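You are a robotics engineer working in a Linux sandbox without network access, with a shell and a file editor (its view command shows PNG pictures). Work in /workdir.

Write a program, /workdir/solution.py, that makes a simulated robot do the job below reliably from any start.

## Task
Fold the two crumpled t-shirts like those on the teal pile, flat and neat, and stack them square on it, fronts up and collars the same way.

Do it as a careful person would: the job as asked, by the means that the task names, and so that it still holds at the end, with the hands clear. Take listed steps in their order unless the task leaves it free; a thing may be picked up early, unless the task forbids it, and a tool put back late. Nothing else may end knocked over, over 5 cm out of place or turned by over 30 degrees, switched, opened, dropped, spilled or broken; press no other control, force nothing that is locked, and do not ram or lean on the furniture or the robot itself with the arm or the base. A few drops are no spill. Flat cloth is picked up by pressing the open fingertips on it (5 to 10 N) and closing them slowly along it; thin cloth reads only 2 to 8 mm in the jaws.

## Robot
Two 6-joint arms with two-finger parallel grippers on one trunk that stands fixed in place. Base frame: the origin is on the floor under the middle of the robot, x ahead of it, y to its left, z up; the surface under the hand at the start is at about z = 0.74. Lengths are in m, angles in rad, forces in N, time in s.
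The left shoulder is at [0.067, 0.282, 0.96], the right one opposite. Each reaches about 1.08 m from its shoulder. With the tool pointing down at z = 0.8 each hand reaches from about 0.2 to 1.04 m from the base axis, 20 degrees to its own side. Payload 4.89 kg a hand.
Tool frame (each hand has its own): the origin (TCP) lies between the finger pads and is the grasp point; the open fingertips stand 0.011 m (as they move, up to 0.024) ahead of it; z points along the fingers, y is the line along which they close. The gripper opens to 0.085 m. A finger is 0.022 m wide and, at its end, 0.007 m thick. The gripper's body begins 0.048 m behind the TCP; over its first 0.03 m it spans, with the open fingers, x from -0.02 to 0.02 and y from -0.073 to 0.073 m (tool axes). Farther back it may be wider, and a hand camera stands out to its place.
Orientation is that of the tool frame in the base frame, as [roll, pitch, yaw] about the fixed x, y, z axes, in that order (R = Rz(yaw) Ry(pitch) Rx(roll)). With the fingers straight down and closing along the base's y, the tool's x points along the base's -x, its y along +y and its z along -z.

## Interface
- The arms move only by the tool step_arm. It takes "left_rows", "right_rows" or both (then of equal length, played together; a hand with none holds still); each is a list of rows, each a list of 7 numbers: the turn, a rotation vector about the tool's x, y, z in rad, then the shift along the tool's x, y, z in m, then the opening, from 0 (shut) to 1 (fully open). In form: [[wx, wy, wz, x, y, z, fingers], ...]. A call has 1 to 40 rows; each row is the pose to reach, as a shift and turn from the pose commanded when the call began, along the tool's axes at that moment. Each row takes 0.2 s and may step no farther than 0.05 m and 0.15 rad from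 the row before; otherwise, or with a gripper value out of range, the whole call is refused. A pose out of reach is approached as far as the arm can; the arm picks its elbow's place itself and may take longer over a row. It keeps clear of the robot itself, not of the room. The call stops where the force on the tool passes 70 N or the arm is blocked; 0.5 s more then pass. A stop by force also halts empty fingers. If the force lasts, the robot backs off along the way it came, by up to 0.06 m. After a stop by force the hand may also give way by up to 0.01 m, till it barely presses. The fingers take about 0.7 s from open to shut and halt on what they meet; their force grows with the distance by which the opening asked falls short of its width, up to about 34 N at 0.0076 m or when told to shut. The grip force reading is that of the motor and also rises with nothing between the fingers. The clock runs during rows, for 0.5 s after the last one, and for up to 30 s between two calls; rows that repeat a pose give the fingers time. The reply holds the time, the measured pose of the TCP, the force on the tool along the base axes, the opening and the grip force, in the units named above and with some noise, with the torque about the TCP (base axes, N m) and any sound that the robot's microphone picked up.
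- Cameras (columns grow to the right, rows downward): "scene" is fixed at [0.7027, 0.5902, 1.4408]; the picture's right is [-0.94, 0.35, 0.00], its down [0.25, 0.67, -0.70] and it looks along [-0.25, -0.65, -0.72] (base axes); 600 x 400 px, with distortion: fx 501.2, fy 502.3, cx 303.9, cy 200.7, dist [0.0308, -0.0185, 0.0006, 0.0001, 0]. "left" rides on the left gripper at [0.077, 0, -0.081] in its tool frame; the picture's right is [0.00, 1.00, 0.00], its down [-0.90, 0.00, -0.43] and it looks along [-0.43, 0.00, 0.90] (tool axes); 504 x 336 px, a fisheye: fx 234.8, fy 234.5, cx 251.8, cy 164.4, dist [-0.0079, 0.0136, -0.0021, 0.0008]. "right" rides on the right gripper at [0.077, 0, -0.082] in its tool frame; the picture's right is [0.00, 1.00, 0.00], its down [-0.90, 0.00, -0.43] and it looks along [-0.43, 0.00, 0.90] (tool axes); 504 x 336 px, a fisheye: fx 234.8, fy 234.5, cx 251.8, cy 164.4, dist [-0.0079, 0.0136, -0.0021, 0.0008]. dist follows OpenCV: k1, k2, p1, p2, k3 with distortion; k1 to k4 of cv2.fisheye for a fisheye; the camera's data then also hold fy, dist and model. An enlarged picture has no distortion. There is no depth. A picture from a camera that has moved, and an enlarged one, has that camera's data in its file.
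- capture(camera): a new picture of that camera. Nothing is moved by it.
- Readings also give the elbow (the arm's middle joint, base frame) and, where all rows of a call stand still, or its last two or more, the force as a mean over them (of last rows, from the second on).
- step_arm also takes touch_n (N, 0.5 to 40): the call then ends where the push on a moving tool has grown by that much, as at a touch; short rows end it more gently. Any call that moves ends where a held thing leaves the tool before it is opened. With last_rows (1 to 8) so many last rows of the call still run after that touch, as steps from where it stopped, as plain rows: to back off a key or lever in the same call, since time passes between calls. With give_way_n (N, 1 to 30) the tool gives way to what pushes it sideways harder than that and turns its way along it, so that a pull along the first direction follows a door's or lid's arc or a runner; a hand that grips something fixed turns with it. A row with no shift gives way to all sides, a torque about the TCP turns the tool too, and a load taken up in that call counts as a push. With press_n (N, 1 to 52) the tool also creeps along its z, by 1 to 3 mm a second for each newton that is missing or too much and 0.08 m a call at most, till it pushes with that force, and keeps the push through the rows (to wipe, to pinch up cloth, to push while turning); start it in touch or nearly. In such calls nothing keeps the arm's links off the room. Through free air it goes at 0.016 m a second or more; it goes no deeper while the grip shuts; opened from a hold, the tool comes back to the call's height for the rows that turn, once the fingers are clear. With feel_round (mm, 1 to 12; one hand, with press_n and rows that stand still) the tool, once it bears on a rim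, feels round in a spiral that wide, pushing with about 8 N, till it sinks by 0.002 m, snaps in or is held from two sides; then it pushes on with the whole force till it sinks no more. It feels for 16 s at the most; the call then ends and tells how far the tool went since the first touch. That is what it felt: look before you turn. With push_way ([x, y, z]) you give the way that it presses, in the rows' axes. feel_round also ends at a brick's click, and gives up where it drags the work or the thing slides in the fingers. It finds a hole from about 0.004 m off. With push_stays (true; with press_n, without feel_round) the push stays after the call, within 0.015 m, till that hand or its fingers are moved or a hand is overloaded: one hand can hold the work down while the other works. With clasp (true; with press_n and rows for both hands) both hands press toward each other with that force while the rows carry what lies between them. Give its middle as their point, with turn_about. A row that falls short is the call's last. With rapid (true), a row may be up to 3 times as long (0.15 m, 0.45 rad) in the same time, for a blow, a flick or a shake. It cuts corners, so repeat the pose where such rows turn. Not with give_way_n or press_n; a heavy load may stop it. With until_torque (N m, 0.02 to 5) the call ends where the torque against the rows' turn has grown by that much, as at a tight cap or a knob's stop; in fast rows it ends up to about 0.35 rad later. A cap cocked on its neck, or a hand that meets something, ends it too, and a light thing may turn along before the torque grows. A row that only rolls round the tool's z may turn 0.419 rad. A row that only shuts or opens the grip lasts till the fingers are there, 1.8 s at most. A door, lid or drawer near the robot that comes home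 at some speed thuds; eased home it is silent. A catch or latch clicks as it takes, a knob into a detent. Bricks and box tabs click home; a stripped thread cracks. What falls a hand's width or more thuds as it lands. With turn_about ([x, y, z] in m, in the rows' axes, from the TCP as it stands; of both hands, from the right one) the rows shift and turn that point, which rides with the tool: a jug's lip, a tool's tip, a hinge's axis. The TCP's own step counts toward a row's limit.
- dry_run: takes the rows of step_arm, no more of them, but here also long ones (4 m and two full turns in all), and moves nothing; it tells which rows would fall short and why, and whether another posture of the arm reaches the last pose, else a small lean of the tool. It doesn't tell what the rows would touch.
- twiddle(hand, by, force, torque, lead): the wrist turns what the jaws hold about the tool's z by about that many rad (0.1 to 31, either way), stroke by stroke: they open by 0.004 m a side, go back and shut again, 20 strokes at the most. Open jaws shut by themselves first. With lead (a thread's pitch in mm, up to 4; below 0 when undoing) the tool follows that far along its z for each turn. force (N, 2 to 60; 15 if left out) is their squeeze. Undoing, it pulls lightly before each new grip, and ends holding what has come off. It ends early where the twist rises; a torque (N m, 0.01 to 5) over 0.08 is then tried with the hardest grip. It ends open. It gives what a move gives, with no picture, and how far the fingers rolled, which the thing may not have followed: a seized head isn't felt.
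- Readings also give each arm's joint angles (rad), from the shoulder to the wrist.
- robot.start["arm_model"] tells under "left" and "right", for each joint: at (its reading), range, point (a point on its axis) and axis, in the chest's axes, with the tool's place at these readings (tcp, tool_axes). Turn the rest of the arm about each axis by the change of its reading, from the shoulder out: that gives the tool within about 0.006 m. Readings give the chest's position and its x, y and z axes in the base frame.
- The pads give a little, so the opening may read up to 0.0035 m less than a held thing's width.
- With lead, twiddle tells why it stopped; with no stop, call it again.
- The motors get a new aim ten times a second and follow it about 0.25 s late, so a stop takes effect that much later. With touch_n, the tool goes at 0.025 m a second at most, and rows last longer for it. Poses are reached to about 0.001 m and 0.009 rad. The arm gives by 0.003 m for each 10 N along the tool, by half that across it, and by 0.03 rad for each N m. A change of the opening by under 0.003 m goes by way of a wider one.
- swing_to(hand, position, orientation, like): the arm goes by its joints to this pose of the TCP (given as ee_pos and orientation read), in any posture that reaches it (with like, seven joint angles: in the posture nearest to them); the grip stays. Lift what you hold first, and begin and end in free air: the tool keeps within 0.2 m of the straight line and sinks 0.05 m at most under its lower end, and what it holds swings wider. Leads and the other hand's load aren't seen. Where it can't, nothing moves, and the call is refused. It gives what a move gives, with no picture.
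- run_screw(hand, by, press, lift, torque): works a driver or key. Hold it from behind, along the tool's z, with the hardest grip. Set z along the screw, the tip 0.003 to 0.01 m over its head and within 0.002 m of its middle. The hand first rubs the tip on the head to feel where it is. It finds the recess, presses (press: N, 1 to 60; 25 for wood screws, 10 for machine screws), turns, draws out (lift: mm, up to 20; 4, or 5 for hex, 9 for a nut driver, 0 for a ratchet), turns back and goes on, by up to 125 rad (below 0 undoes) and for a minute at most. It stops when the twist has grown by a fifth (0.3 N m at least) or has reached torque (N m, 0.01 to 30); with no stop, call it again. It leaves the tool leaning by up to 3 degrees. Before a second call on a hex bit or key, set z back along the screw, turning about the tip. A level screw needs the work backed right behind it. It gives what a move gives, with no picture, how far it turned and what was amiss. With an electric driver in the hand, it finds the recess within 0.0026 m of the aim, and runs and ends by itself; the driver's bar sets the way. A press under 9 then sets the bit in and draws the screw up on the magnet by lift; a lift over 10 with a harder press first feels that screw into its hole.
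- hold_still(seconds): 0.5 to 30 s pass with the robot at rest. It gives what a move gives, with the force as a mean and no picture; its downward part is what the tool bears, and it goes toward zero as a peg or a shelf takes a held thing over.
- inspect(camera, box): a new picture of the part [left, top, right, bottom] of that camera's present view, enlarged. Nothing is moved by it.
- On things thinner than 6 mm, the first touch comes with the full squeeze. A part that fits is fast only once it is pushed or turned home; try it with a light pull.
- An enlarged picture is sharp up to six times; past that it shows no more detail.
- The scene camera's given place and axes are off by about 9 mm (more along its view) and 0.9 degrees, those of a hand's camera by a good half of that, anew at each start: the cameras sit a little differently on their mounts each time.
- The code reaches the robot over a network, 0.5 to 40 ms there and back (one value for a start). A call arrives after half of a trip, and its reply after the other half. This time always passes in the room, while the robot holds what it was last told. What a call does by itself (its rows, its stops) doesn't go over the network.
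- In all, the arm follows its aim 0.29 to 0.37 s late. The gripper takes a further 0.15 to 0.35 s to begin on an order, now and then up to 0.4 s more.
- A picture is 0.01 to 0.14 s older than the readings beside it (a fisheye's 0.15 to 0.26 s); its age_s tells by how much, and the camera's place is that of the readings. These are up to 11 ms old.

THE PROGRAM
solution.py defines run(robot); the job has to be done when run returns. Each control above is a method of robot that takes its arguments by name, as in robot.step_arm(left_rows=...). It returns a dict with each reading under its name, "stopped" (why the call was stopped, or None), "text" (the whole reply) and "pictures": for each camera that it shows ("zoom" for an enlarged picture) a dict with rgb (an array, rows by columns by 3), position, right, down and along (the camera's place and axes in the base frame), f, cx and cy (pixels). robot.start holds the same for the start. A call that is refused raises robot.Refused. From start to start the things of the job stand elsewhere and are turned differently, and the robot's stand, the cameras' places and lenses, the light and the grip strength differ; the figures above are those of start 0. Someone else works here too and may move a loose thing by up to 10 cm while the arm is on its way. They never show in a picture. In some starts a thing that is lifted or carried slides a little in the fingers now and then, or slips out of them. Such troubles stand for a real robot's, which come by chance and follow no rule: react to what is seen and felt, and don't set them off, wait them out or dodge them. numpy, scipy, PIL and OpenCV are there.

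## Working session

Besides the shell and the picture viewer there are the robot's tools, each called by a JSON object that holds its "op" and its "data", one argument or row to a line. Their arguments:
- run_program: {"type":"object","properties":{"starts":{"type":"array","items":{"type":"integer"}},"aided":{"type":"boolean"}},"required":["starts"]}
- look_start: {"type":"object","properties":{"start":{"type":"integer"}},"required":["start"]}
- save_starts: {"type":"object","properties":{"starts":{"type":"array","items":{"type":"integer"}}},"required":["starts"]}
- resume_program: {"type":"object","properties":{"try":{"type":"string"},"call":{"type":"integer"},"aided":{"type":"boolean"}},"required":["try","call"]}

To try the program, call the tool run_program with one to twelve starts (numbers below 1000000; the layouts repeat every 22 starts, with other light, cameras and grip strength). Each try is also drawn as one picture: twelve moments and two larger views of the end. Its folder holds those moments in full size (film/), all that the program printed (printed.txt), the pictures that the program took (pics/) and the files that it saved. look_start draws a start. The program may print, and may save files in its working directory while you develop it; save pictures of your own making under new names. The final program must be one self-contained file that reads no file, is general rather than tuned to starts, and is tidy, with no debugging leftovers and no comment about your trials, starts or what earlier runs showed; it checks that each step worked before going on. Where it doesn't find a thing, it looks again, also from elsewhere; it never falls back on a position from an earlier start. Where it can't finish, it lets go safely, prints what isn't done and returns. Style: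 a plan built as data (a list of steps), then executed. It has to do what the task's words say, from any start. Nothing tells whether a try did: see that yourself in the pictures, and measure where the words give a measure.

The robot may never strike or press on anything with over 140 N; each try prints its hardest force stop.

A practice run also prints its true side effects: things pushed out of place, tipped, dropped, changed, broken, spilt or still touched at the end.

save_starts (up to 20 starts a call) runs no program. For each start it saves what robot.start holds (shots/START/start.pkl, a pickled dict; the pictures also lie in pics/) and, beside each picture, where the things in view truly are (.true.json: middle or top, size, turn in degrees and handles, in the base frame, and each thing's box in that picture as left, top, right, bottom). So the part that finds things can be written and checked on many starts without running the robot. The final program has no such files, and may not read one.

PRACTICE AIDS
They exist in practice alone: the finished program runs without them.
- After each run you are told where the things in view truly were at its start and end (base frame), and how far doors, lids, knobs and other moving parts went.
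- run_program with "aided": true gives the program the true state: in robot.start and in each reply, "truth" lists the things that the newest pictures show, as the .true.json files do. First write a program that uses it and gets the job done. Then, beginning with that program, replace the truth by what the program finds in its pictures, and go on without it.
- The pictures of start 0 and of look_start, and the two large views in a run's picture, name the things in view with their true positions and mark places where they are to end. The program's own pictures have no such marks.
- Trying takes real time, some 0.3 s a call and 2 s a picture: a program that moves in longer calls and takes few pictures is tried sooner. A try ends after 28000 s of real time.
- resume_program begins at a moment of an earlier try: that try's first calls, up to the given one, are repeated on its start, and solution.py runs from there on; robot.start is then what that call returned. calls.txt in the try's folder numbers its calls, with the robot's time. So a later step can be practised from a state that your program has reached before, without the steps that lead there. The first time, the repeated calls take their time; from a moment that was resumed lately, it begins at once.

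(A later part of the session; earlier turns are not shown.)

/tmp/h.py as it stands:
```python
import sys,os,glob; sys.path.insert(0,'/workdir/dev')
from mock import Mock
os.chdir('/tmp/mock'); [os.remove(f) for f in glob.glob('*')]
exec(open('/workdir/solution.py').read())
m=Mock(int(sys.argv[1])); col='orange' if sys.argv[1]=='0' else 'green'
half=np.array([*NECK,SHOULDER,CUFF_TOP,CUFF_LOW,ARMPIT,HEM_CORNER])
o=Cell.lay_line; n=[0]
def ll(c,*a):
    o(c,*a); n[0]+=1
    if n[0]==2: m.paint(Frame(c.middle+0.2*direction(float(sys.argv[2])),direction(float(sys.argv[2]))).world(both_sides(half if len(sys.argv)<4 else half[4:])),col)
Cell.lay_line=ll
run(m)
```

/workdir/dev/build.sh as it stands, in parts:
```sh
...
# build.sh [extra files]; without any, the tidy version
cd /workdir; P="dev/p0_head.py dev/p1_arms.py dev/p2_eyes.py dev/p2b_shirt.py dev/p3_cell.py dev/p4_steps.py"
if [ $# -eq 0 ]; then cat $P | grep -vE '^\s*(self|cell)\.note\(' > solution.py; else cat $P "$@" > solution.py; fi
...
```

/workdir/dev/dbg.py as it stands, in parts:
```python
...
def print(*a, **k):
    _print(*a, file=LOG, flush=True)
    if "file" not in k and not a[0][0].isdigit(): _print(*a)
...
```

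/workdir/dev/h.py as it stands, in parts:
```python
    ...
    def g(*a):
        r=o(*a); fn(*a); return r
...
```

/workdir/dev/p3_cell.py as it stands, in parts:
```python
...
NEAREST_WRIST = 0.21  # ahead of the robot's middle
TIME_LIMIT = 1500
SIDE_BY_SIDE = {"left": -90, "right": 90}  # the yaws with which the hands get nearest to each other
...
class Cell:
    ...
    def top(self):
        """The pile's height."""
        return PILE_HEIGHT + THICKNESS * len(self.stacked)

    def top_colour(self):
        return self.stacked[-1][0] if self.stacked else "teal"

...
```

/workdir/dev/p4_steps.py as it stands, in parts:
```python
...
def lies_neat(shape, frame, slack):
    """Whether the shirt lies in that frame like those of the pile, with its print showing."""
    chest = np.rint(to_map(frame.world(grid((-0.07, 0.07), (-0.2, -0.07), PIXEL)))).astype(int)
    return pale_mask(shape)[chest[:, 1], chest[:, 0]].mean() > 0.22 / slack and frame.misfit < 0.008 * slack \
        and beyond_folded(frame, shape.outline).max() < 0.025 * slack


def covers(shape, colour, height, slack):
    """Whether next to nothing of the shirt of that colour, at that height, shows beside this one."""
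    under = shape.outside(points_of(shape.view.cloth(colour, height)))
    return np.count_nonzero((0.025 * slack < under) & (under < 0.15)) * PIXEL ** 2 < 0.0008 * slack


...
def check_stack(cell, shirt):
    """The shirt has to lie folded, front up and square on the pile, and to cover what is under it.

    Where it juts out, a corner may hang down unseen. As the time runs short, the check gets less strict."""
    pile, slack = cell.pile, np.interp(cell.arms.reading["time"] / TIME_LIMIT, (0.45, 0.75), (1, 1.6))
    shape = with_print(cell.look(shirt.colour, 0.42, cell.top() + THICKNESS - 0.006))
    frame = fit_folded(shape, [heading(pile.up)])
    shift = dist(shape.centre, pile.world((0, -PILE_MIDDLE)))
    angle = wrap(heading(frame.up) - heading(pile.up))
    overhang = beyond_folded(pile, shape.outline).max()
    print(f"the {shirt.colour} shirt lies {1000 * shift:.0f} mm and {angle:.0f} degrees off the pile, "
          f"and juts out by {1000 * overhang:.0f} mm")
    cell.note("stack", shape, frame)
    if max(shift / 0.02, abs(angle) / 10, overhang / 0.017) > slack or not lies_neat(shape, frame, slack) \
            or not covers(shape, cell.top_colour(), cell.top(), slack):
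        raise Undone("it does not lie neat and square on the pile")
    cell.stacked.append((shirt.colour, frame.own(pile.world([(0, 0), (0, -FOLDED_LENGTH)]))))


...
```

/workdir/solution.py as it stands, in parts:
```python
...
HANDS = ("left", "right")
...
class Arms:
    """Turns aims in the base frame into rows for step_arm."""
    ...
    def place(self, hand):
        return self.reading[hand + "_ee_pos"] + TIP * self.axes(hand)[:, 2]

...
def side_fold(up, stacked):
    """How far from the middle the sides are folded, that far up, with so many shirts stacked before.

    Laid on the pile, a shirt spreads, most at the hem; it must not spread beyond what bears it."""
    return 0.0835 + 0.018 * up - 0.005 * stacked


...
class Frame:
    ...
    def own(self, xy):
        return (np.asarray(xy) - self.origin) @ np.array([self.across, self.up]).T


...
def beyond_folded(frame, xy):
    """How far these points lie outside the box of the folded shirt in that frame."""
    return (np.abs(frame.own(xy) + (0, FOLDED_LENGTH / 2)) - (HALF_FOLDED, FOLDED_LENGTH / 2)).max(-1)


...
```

```bash
sleep 8; cat /tmp/o0; cd /workdir; cat dev/h.py | head -40
```

```text
033_start26 
   120 g mis 4.1 print c     9  -142 a   -1  wtop 172 wlow 163 len 213 area 338
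033_start30 
   147 t mis 2.7 print c     1  -153 a    1  wtop 178 wlow 173 len 215 area 358
   160 g mis 4.7 print c   -10  -141 a   -2  wtop 183 wlow 166 len 215 area 350
   272 g mis 4.6 print c   -10  -141 a   -2  wtop 183 wlow 167 len 215 area 351
   284 o mis 5.8 print c    -5  -148 a   -1  wtop 181 wlow 158 len 211 area 341
033_start45 
   107 t mis 2.3 print c     1  -152 a   -1  wtop 178 wlow 175 len 218 area 364
   120 g mis 4.5 print c    -2  -152 a   -0  wtop 181 wlow 167 len 220 area 350
   210 g mis 4.5 print c    -3  -152 a    0  wtop 181 wlow 166 len 220 area 351
   222 o mis 4.7 print c   -10  -143 a   -3  wtop 174 wlow 164 len 214 area 342
033_start71 
   126 t mis 3.8 print c     1  -153 a   -1  wtop 172 wlow 169 len 210 area 339
   139 g mis 8.1 print c     4  -149 a   -2  wtop 184 wlow 162 len 205 area 327
   201 g mis 8.0 print c     3  -149 a   -3  wtop 185 wlow 162 len 206 area 328
   213 o mis 9.3 print c   -19  -125 a   -3  wtop 192 wlow 164 len 212 area 343
   217 o mis 9.0 print c   -19  -127 a   -2  wtop 190 wlow 164 len 212 area 344
   312 g mis 6.6 print c     4  -152 a    3  wtop 183 wlow 162 len 207 area 335
   324 o mis 8.4 print c     1  -138 a   -5  wtop 181 wlow 159 len 207 area 325
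033_start80 
   128 t mis 2.1 print c    -0  -153 a    1  wtop 180 wlow 176 len 219 area 371
   135 t mis 2.7 print c     1  -152 a    3  wtop 180 wlow 171 len 219 area 363
   147 g mis 4.3 print c    -2  -155 a    2  wtop 178 wlow 162 len 219 area 353
   155 g mis 4.3 print c    -2  -154 a    1  wtop 177 wlow 161 len 219 area 354
   245 g mis 4.4 print c    -3  -154 a    0  wtop 178 wlow 161 len 220 area 355
   252 g mis 4.2 print c    -3  -155 a    1  wtop 178 wlow 162 len 221 area 353
   264 o mis 10.0 print c   -17  -143 a   -8  wtop 215 wlow 180 len 222 area 380
   272 o mis 9.3 print c   -16  -143 a   -7  wtop 213 wlow 179 len 223 area 378
   363 g mis 4.3 print c    -2  -155 a   -0  wtop 178 wlow 162 len 222 area 356
   370 g mis 4.5 print c    -3  -155 a   -1  wtop 178 wlow 162 len 222 area 356
   381 o mis 6.4 print c   -10  -147 a    1  wtop 198 wlow 173 len 220 area 376
   388 o mis 7.2 print c   -11  -147 a   -1  wtop 204 wlow 174 len 222 area 380
   394 o mis 7.0 print c   -12  -146 a   -2  wtop 203 wlow 174 len 221 area 379
   400 o mis 7.2 print c   -11  -147 a   -2  wtop 203 wlow 174 len 220 area 377
033_start84 
   136 t mis 2.3 print c     1  -152 a    1  wtop 179 wlow 175 len 218 area 365
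   149 g mis 4.9 print c     1  -144 a    2  wtop 186 wlow 166 len 221 area 365
   222 g mis 4.9 print c     2  -144 a    2  wtop 186 wlow 166 len 221 area 368
   234 o mis 6.1 print c    -4  -149 a   -1  wtop 188 wlow 158 len 212 area 347
import sys,os,glob; sys.path.insert(0,'/workdir/dev')
from mock import Mock
D='/tmp/mock'+sys.argv[1]; os.makedirs(D,exist_ok=True); os.chdir(D); [os.remove(f) for f in glob.glob('*')]
exec(open('/workdir/solution.py').read())
m=Mock(int(sys.argv[1])); UP=direction(float(sys.argv[2])); G={}
half=np.array([*NECK,SHOULDER,CUFF_TOP,CUFF_LOW,ARMPIT,(HALF_WIDTH,-LENGTH)]); cut=np.array([*NECK,(0.083,-0.03),(0.076,-LENGTH)])
def after(name, fn, cls=None):
    o = getattr(cls,name) if cls else globals()[name]
    def g(*a):
        r=o(*a); fn(*a); return r
    setattr(cls,name,g) if cls else globals().__setitem__(name,g)
F=lambda c: Frame(c.middle+0.212*UP,UP)
out=lambda l,r: np.vstack([r[::-1]*(-1,1),l])
after('draw_out',lambda c,sh,*a: m.paint(Frame(c.middle+0.2*direction(float(sys.argv[2])+30),direction(float(sys.argv[2])+30)).world(out(half,half)),sh.colour) or G.update(col=sh.colour))
after('spread',lambda c,*a: m.paint(F(c).world(out(half,half)),G['col']),Cell)
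after('fold_side',lambda c,sh,side,folded: m.paint(F(c).world(out(cut,cut if folded else half)),sh.colour))
box=np.array([(0.083,0.02),(-0.083,0.02),(-0.08,-0.206),(0.08,-0.206)])
after('fold_in_half',lambda c,sh: m.paint(F(c).world(box),sh.colour))
after('turn_fold_away',lambda c,sh: UP[0]>0 and m.paint(Frame(c.middle-0.125*X,-X).world(box),sh.colour))
after('stack',lambda c,sh: m.paint(c.pile.world(out(*[np.array([*NECK,(0.09,-0.035),(0.09,-0.222)])]*2)),sh.colour))
_cs=check_stack
def check_stack(c,sh):
    try: _cs(c,sh)
    except Undone: c.stacked.append((sh.colour,c.pile))
_mv=Arms.move
def mv(a,*l,**k):
    r=_mv(a,*l,**k); P={h:a.place(h) for h in HANDS}
    tilt={h:round(np.degrees(np.arccos(-a.axes(h)[2,2]))) for h in HANDS}; cl=clearance(P)
    if cl<0.125 or any(tilt[h]>40 for h in HANDS): print(f'   !! t={m.t:.0f} clearance {cl:.3f}',tilt,{h:P[h].round(2).tolist() for h in HANDS})
    return r
Arms.move=mv
_pl=make_plan
def make_plan(): return _pl()[:9]
run(m); _print('mock time',round(m.t))
```

```bash
cd /workdir; cat > /tmp/e35.py <<'E'
def sub(f,a,b):
    s=open(f).read(); assert s.count(a)==1,(f,a,s.count(a)); open(f,'w').write(s.replace(a,b))
f='dev/p4_steps.py'
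sub(f,'''    Where it juts out, a corner may hang down unseen. As the time runs short, the check gets less strict."""''',
'''    Where it juts out or has spread, a corner may hang down unseen. As time runs short, the check gets less strict."""''')
sub(f,'''    overhang = beyond_folded(pile, shape.outline).max()
''','''    overhang = beyond_folded(pile, shape.outline).max()
    spread = np.ptp(frame.own(shape.outline)[:, 0]) - 2 * side_fold(0, len(cell.stacked))
''')
sub(f,'''          f"and juts out by {1000 * overhang:.0f} mm")
    if max(shift / 0.02, abs(angle) / 10, overhang / 0.017) > slack or not lies_neat(shape, frame, slack) \\
            or not covers(shape, cell.top_colour(), cell.top(), slack):''','''          f"juts out by {1000 * overhang:.0f} mm and has spread by {1000 * spread:.0f} mm")
    if max(shift / 0.02, abs(angle) / 10, overhang / 0.017, spread / 0.036) > slack \\
            or not lies_neat(shape, frame, slack) or not covers(shape, cell.top_colour(), cell.top(), slack):''')
sub('dev/p3_cell.py','TIME_LIMIT = 1500','TIME_LIMIT = 1800')
E
python3 /tmp/e35.py && dev/build.sh dev/dbg.py && timeout 60 python3 dev/h.py 13 180 2>&1 | grep -v '!!' | tail -6; dev/build.sh; awk 'length>120' solution.py | wc -l; python3 -m py_compile solution.py; mkdir -p dev/v34; cp dev/p*.py solution.py dev/v34/; md5sum solution.py; diff solution.py dev/v32/solution.py | grep -c '^<'
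LEFT=$(( $(date -d '13:29:30' +%s) - $(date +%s) - 100 )); echo left $LEFT
cat >> solution.py <<E


import os as _os, time as _time
def _now():
    open("_clock", "w").write("x")
    return _os.stat("_clock").st_mtime
_T0, _M0, _move = _time.time(), _now(), Arms.move
def _capped(self, *legs, **options):
    if max(_time.time() - _T0, _now() - _M0) > $LEFT or self.reading["time"] > 800:
        raise RuntimeError("cut off by the practice time cap")
    stopped = _move(self, *legs, **options)
    if stopped and "touch_n" not in options:
        print("   stop at %.0f s:" % self.reading["time"], stopped, [self.place(h).round(3).tolist() for h in HANDS])
    return stopped
Arms.move = _capped
E
(cd /tmp && python3 -c "
import runpy; g=runpy.run_path('/workdir/solution.py'); print('loads', g['Arms'].move)")
```

```text
0
e7afe9c5fd3dc15b4e86a09a2077c8fa  solution.py
9
left 4230
loads <function _capped at 0x7f1465f3fd80>
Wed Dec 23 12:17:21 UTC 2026Traceback (most recent call last):
  File "/tmp/e35.py", line 10, in <module>
    sub(f,'''          f"and juts out by {1000 * overhang:.0f} mm")
    ~~~^^^^^^^^^^^^^^^^^^^^^^^^^^^^^^^^^^^^^^^^^^^^^^^^^^^^^^^^^^^^
        if max(shift / 0.02, abs(angle) / 10, overhang / 0.017) > slack or not lies_neat(shape, frame, slack) \\
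        ^^^^^^^^^^^^^^^^^^^^^^^^^^^^^^^^^^^^^^^^^^^^^^^^^^^^^^^^^^^^^^^^^^^^^^^^^^^^^^^^^^^^^^^^^^^^^^^^^^^^^^^^
                or not covers(shape, cell.top_colour(), cell.top(), slack):''','''          f"juts out by {1000 * overhang:.0f} mm and has spread by {1000 * spread:.0f} mm")
                ^^^^^^^^^^^^^^^^^^^^^^^^^^^^^^^^^^^^^^^^^^^^^^^^^^^^^^^^^^^^^^^^^^^^^^^^^^^^^^^^^^^^^^^^^^^^^^^^^^^^^^^^^^^^^^^^^^^^^^^^^^^^^^^^^^^^^^^^^^^^^^^^^^^^^^^^^^^^^
        if max(shift / 0.02, abs(angle) / 10, overhang / 0.017, spread / 0.036) > slack \\
        ^^^^^^^^^^^^^^^^^^^^^^^^^^^^^^^^^^^^^^^^^^^^^^^^^^^^^^^^^^^^^^^^^^^^^^^^^^^^^^^^^^
                or not lies_neat(shape, frame, slack) or not covers(shape, cell.top_colour(), cell.top(), slack):''')
                ^^^^^^^^^^^^^^^^^^^^^^^^^^^^^^^^^^^^^^^^^^^^^^^^^^^^^^^^^^^^^^^^^^^^^^^^^^^^^^^^^^^^^^^^^^^^^^^^^^^^^
  File "/tmp/e35.py", line 2, in sub
    s=open(f).read(); assert s.count(a)==1,(f,a,s.count(a)); open(f,'w').write(s.replace(a,b))
                             ^^^^^^^^^^^^^
AssertionError: ('dev/p4_steps.py', '          f"and juts out by {1000 * overhang:.0f} mm")\n    if max(shift / 0.02, abs(angle) / 10, overhang / 0.017) > slack or not lies_neat(shape, frame, slack) \\\n            or not covers(shape, cell.top_colour(), cell.top(), slack):', 0)
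```

```bash
cd /workdir; grep -n -A16 "^def check_stack" dev/p4_steps.py; cat dev/build.sh
```

```text
382:def check_stack(cell, shirt):
383-    """The shirt has to lie folded, front up and square on the pile, and to cover what is under it.
384-
385-    Where it juts out or has spread, a corner may hang down unseen. As time runs short, the check gets less strict."""
386-    pile, slack = cell.pile, np.interp(cell.arms.reading["time"] / TIME_LIMIT, (0.45, 0.75), (1, 1.6))
387-    shape = with_print(cell.look(shirt.colour, 0.42, cell.top() + THICKNESS - 0.006))
388-    frame = fit_folded(shape, [heading(pile.up)])
389-    shift = dist(shape.centre, pile.world((0, -PILE_MIDDLE)))
390-    angle = wrap(heading(frame.up) - heading(pile.up))
391-    overhang = beyond_folded(pile, shape.outline).max()
392-    spread = np.ptp(frame.own(shape.outline)[:, 0]) - 2 * side_fold(0, len(cell.stacked))
393-    print(f"the {shirt.colour} shirt lies {1000 * shift:.0f} mm and {angle:.0f} degrees off the pile, "
394-          f"and juts out by {1000 * overhang:.0f} mm")
395-    cell.note("stack", shape, frame)
396-    if max(shift / 0.02, abs(angle) / 10, overhang / 0.017) > slack or not lies_neat(shape, frame, slack) \
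397-            or not covers(shape, cell.top_colour(), cell.top(), slack):
398-        raise Undone("it does not lie neat and square on the pile")
#!/bin/bash
# build.sh [extra files]; without any, the tidy version
cd /workdir; P="dev/p0_head.py dev/p1_arms.py dev/p2_eyes.py dev/p2b_shirt.py dev/p3_cell.py dev/p4_steps.py"
if [ $# -eq 0 ]; then cat $P | grep -vE '^\s*(self|cell)\.note\(' > solution.py; else cat $P "$@" > solution.py; fi
python3 -c "import runpy,os; os.chdir('/tmp'); runpy.run_path('/workdir/solution.py')" && date
```

```bash
cd /workdir; cat > /tmp/e36.py <<'E'
def sub(f,a,b):
    s=open(f).read(); assert s.count(a)==1,(f,a,s.count(a)); open(f,'w').write(s.replace(a,b))
f='dev/p4_steps.py'
sub(f,'''f"and juts out by {1000 * overhang:.0f} mm")''','''f"juts out by {1000 * overhang:.0f} mm and has spread by {1000 * spread:.0f} mm")''')
sub(f,'''overhang / 0.017) > slack or not lies_neat(shape, frame, slack) \\
            or not covers(''','''overhang / 0.017, spread / 0.036) > slack \\
            or not lies_neat(shape, frame, slack) or not covers(''')
sub('dev/p3_cell.py','TIME_LIMIT = 1500','TIME_LIMIT = 1800')
E
python3 /tmp/e36.py && dev/build.sh dev/dbg.py && timeout 60 python3 dev/h.py 13 180 2>&1 | grep -v '!!' | tail -6; dev/build.sh; awk 'length>120' solution.py | wc -l; cp dev/p*.py solution.py dev/v34/; md5sum solution.py; diff solution.py dev/v33/solution.py | grep '^<'
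LEFT=$(( $(date -d '13:30:00' +%s) - $(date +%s) - 100 )); echo left $LEFT
cat >> solution.py <<E


import os as _os, time as _time
def _now():
    open("_clock", "w").write("x")
    return _os.stat("_clock").st_mtime
_T0, _M0, _move = _time.time(), _now(), Arms.move
def _capped(self, *legs, **options):
    if max(_time.time() - _T0, _now() - _M0) > $LEFT or self.reading["time"] > 800:
        raise RuntimeError("cut off by the practice time cap")
    stopped = _move(self, *legs, **options)
    if stopped and "touch_n" not in options:
        print("   stop at %.0f s:" % self.reading["time"], stopped, [self.place(h).round(3).tolist() for h in HANDS])
    return stopped
Arms.move = _capped
E
(cd /tmp && python3 -c "
import runpy; g=runpy.run_path('/workdir/solution.py'); print('loads', g['Arms'].move)")
```

```text
done
mock time 101
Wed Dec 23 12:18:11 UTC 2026
0
59181c081c394580bbcd399d7522da11  solution.py
<         if colour == "orange":  # it shows as yellow where its red is overexposed
<             overexposed = self.from_above(self.rgb, height)[..., 0] > 240
<             mask = ((r > 1.33 * g) & (r > 1.75 * b)) | (overexposed & (r > 0.97 * g) & (g > 1.55 * b))
< TIME_LIMIT = 1800
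<         if min((point - p.xy) @ way for p in pinches.values()) < 0.01:
<             raise Undone("the edge to fold does not lie beyond the line of the fold")
<     Where it juts out or has spread, a corner may hang down unseen. As time runs short, the check gets less strict."""
<     spread = np.ptp(frame.own(shape.outline)[:, 0]) - 2 * side_fold(0, len(cell.stacked))
<           f"juts out by {1000 * overhang:.0f} mm and has spread by {1000 * spread:.0f} mm")
<     if max(shift / 0.02, abs(angle) / 10, overhang / 0.017, spread / 0.036) > slack \
<             or not lies_neat(shape, frame, slack) or not covers(shape, cell.top_colour(), cell.top(), slack):
<         except (Setback, cell.robot.Refused, ValueError, IndexError) as why:  # the last two: an outline too odd to use
left 4209
loads <function _capped at 0x7f1090567d80>
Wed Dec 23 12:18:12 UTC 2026
```

{"op": "run_program", "data": {
  "starts": [26,44,29]
}}

```text
start 26: the program crashed; ended at 494 s after 232 calls; force stops 0; side effects: none; picture: runs/034_start26/film.png
truly, at the start (base frame, m): orange t-shirt middle [0.708, 0.199, 0.774], its own corners (two of the hem, then the upper outer ends) [[0.623, 0.199, 0.742], [0.696, 0.204, 0.741], [0.736, 0.093, 0.741], [0.658, 0.272, 0.741]], the middle of its top edge [0.783, 0.169, 0.745], 19% lying open; green t-shirt middle [0.709, -0.196, 0.778], its own corners (two of the hem, then the upper outer ends) [[0.715, -0.242, 0.741], [0.684, -0.199, 0.742], [0.697, -0.111, 0.749], [0.773, -0.233, 0.741]], the middle of its top edge [0.687, -0.174, 0.813], 17% lying open; folded class t-shirt middle [0.48, -0.44, 0.771], turned -89.0 degrees; folded class t-shirt middle [0.49, -0.436, 0.75], turned -91.0 degrees
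truly, at the end (base frame, m): orange t-shirt middle [0.472, 0.003, 0.749], its own corners (two of the hem, then the upper outer ends) [[0.608, 0.207, 0.742], [0.386, 0.188, 0.752], [0.382, -0.162, 0.755], [0.68, -0.042, 0.743]], the middle of its top edge [0.422, -0.028, 0.742], 59% lying open; green t-shirt middle [0.47, -0.447, 0.794], its own corners (two of the hem, then the upper outer ends) [[0.573, -0.436, 0.786], [0.587, -0.477, 0.787], [0.484, -0.391, 0.798], [0.484, -0.514, 0.793]], the middle of its top edge [0.582, -0.446, 0.787], 24% lying open; folded class t-shirt middle [0.48, -0.44, 0.771], turned -89.0 degrees; folded class t-shirt middle [0.49, -0.436, 0.75], turned -91.0 degrees
0 s: find the pile and the shirts
9 s: put the second shirt aside
30 s: lay the first shirt flat
96 s: fold one side of the first shirt
108 s: fold the other side of the first shirt
122 s: fold the first shirt in half
136 s: turn the first shirt to suit the pile
150 s: have the pile within reach
152 s: lay the first shirt on the pile
172 s: check the first shirt on the pile
the green shirt lies 8 mm and -2 degrees off the pile, juts out by 3 mm and has spread by 2 mm
174 s: have the pile in its place
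174 s: lay the second shirt flat
282 s: fold one side of the second shirt
293 s: fold the other side of the second shirt
305 s: fold the second shirt in half
319 s: turn the second shirt to suit the pile
332 s: have the pile within reach
334 s: lay the second shirt on the pile
354 s: check the second shirt on the pile
the orange shirt lies 14 mm and -6 degrees off the pile, juts out by 14 mm and has spread by 46 mm
setback: it does not lie neat and square on the pile
356 s: lay the second shirt flat
Traceback (most recent call last):
  File "solution.py", line 1424, in run
    left_over = execute(cell, make_plan())
  File "solution.py", line 1409, in execute
    step.action(cell, *step.arguments)
    ~~~~~~~~~~~^^^^^^^^^^^^^^^^^^^^^^^
  File "solution.py", line 1019, in flatten
    shape = cell.look(shirt.colour)
  File "solution.py", line 809, in look
    self.arms.move(self.alone(eye, aim), hold=2)
    ~~~~~~~~~~~~~~^^^^^^^^^^^^^^^^^^^^^^^^^^^^^^
  File "solution.py", line 1436, in _capped
    raise RuntimeError("cut off by the practice time cap")
RuntimeError: cut off by the practice time cap

start 44: the program ran to its end; ended at 384 s after 187 calls; force stops 0; side effects: none; picture: runs/034_start44/film.png
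truly, at the start (base frame, m): orange t-shirt middle [0.715, 0.226, 0.774], its own corners (two of the hem, then the upper outer ends) [[0.632, 0.208, 0.742], [0.702, 0.229, 0.741], [0.765, 0.129, 0.741], [0.65, 0.287, 0.741]], the middle of its top edge [0.794, 0.212, 0.745], 19% lying open; green t-shirt middle [0.68, -0.065, 0.779], its own corners (two of the hem, then the upper outer ends) [[0.685, -0.111, 0.741], [0.655, -0.068, 0.742], [0.67, 0.021, 0.749], [0.743, -0.103, 0.741]], the middle of its top edge [0.659, -0.042, 0.813], 17% lying open; folded class t-shirt middle [0.48, -0.34, 0.771], turned -89.0 degrees; folded class t-shirt middle [0.49, -0.336, 0.75], turned -91.0 degrees
truly, at the end (base frame, m): orange t-shirt middle [0.48, -0.34, 0.823], its own corners (two of the hem, then the upper outer ends) [[0.584, -0.301, 0.803], [0.58, -0.348, 0.796], [0.511, -0.366, 0.824], [0.523, -0.319, 0.827]], the middle of its top edge [0.579, -0.335, 0.805], 22% lying open; green t-shirt middle [0.485, -0.339, 0.795], its own corners (two of the hem, then the upper outer ends) [[0.584, -0.286, 0.787], [0.589, -0.377, 0.785], [0.517, -0.358, 0.79], [0.5, -0.298, 0.791]], the middle of its top edge [0.589, -0.328, 0.783], 25% lying open; folded class t-shirt middle [0.48, -0.34, 0.771], turned -89.0 degrees; folded class t-shirt middle [0.49, -0.336, 0.75], turned -91.0 degrees
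0 s: find the pile and the shirts
9 s: put the second shirt aside
30 s: lay the first shirt flat
154 s: fold one side of the first shirt
165 s: fold the other side of the first shirt
178 s: fold the first shirt in half
191 s: turn the first shirt to suit the pile
203 s: have the pile within reach
205 s: lay the first shirt on the pile
224 s: check the first shirt on the pile
the green shirt lies 16 mm and 1 degrees off the pile, juts out by 7 mm and has spread by 16 mm
227 s: have the pile in its place
227 s: lay the second shirt flat
316 s: fold one side of the second shirt
327 s: fold the other side of the second shirt
341 s: fold the second shirt in half
356 s: turn the second shirt to suit the pile
358 s: have the pile within reach
360 s: lay the second shirt on the pile
380 s: check the second shirt on the pile
the orange shirt lies 10 mm and 1 degrees off the pile, juts out by -4 mm and has spread by 6 mm
382 s: have the pile in its place
done

start 29: the program ran to its end; ended at 376 s after 181 calls; force stops 0; side effects: none; picture: runs/034_start29/film.png
truly, at the start (base frame, m): orange t-shirt middle [0.758, 0.262, 0.774], its own corners (two of the hem, then the upper outer ends) [[0.685, 0.22, 0.742], [0.746, 0.261, 0.741], [0.836, 0.185, 0.741], [0.678, 0.3, 0.741]], the middle of its top edge [0.838, 0.273, 0.745], 18% lying open; green t-shirt middle [0.688, -0.116, 0.778], its own corners (two of the hem, then the upper outer ends) [[0.694, -0.162, 0.741], [0.663, -0.119, 0.742], [0.676, -0.031, 0.749], [0.752, -0.153, 0.741]], the middle of its top edge [0.666, -0.094, 0.813], 17% lying open; folded class t-shirt middle [0.53, -0.39, 0.771], turned -89.0 degrees; folded class t-shirt middle [0.54, -0.386, 0.75], turned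 -91.0 degrees
truly, at the end (base frame, m): orange t-shirt middle [0.533, -0.389, 0.817], its own corners (two of the hem, then the upper outer ends) [[0.644, -0.329, 0.798], [0.633, -0.398, 0.793], [0.565, -0.403, 0.823], [0.548, -0.346, 0.811]], the middle of its top edge [0.637, -0.406, 0.8], 24% lying open; green t-shirt middle [0.532, -0.389, 0.793], its own corners (two of the hem, then the upper outer ends) [[0.63, -0.338, 0.788], [0.651, -0.446, 0.787], [0.542, -0.382, 0.796], [0.559, -0.433, 0.79]], the middle of its top edge [0.634, -0.399, 0.786], 27% lying open; folded class t-shirt middle [0.53, -0.39, 0.771], turned -89.0 degrees; folded class t-shirt middle [0.54, -0.386, 0.75], turned -91.0 degrees
0 s: find the pile and the shirts
9 s: put the second shirt aside
29 s: lay the first shirt flat
133 s: fold one side of the first shirt
145 s: fold the other side of the first shirt
159 s: fold the first shirt in half
174 s: turn the first shirt to suit the pile
188 s: have the pile within reach
190 s: lay the first shirt on the pile
210 s: check the first shirt on the pile
the green shirt lies 13 mm and -1 degrees off the pile, juts out by 10 mm and has spread by 29 mm
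212 s: have the pile in its place
212 s: lay the second shirt flat
298 s: fold one side of the second shirt
309 s: fold the other side of the second shirt
323 s: fold the second shirt in half
337 s: turn the second shirt to suit the pile
350 s: have the pile within reach
352 s: lay the second shirt on the pile
372 s: check the second shirt on the pile
the orange shirt lies 13 mm and 0 degrees off the pile, juts out by 2 mm and has spread by 17 mm
374 s: have the pile in its place
done
```

```bash
cd /workdir; cp dev/v34/solution.py solution.py; md5sum solution.py; grep -c "_capped\|practice" solution.py; tail -6 solution.py; python3 -m py_compile solution.py && echo ok; timeout 25 python3 dev/fin.py 034
```

```text
59181c081c394580bbcd399d7522da11  solution.py
0

def run(robot):
    cell = Cell(robot)
    left_over = execute(cell, make_plan())
    clear_up(cell)
    print("not done: " + "; ".join(step.name for step in left_over) if left_over else "done")
ok
(1700, 1020)
```

View /workdir/m.png

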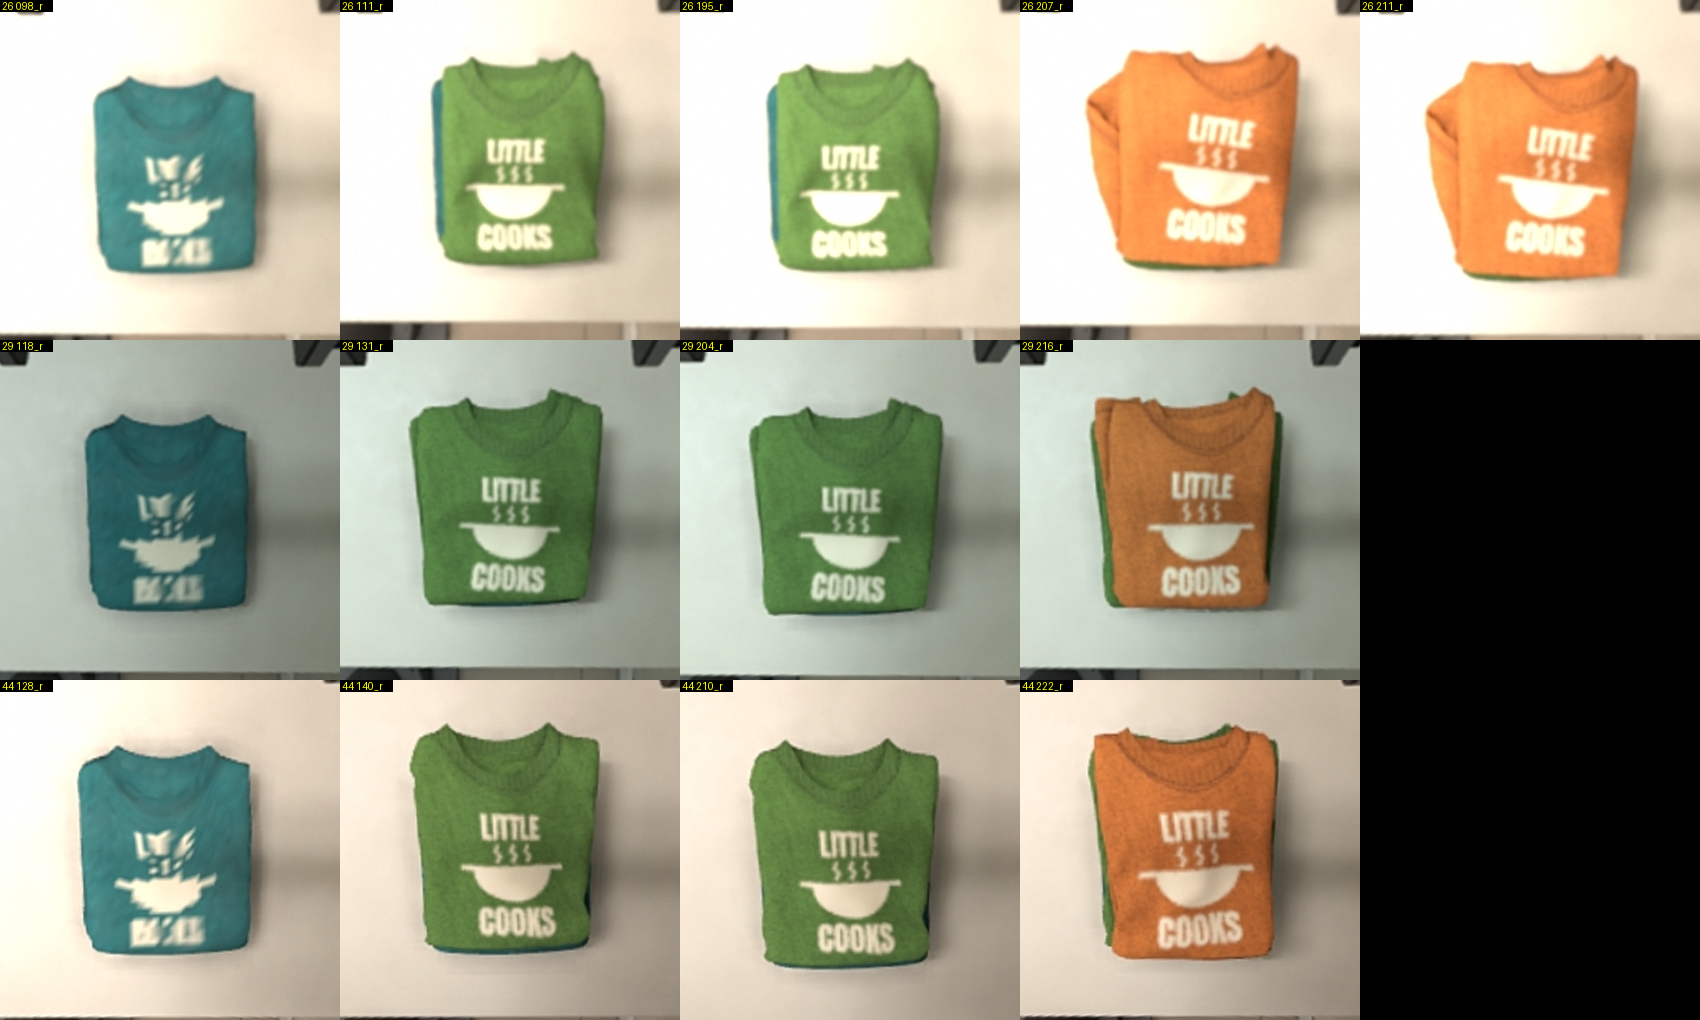

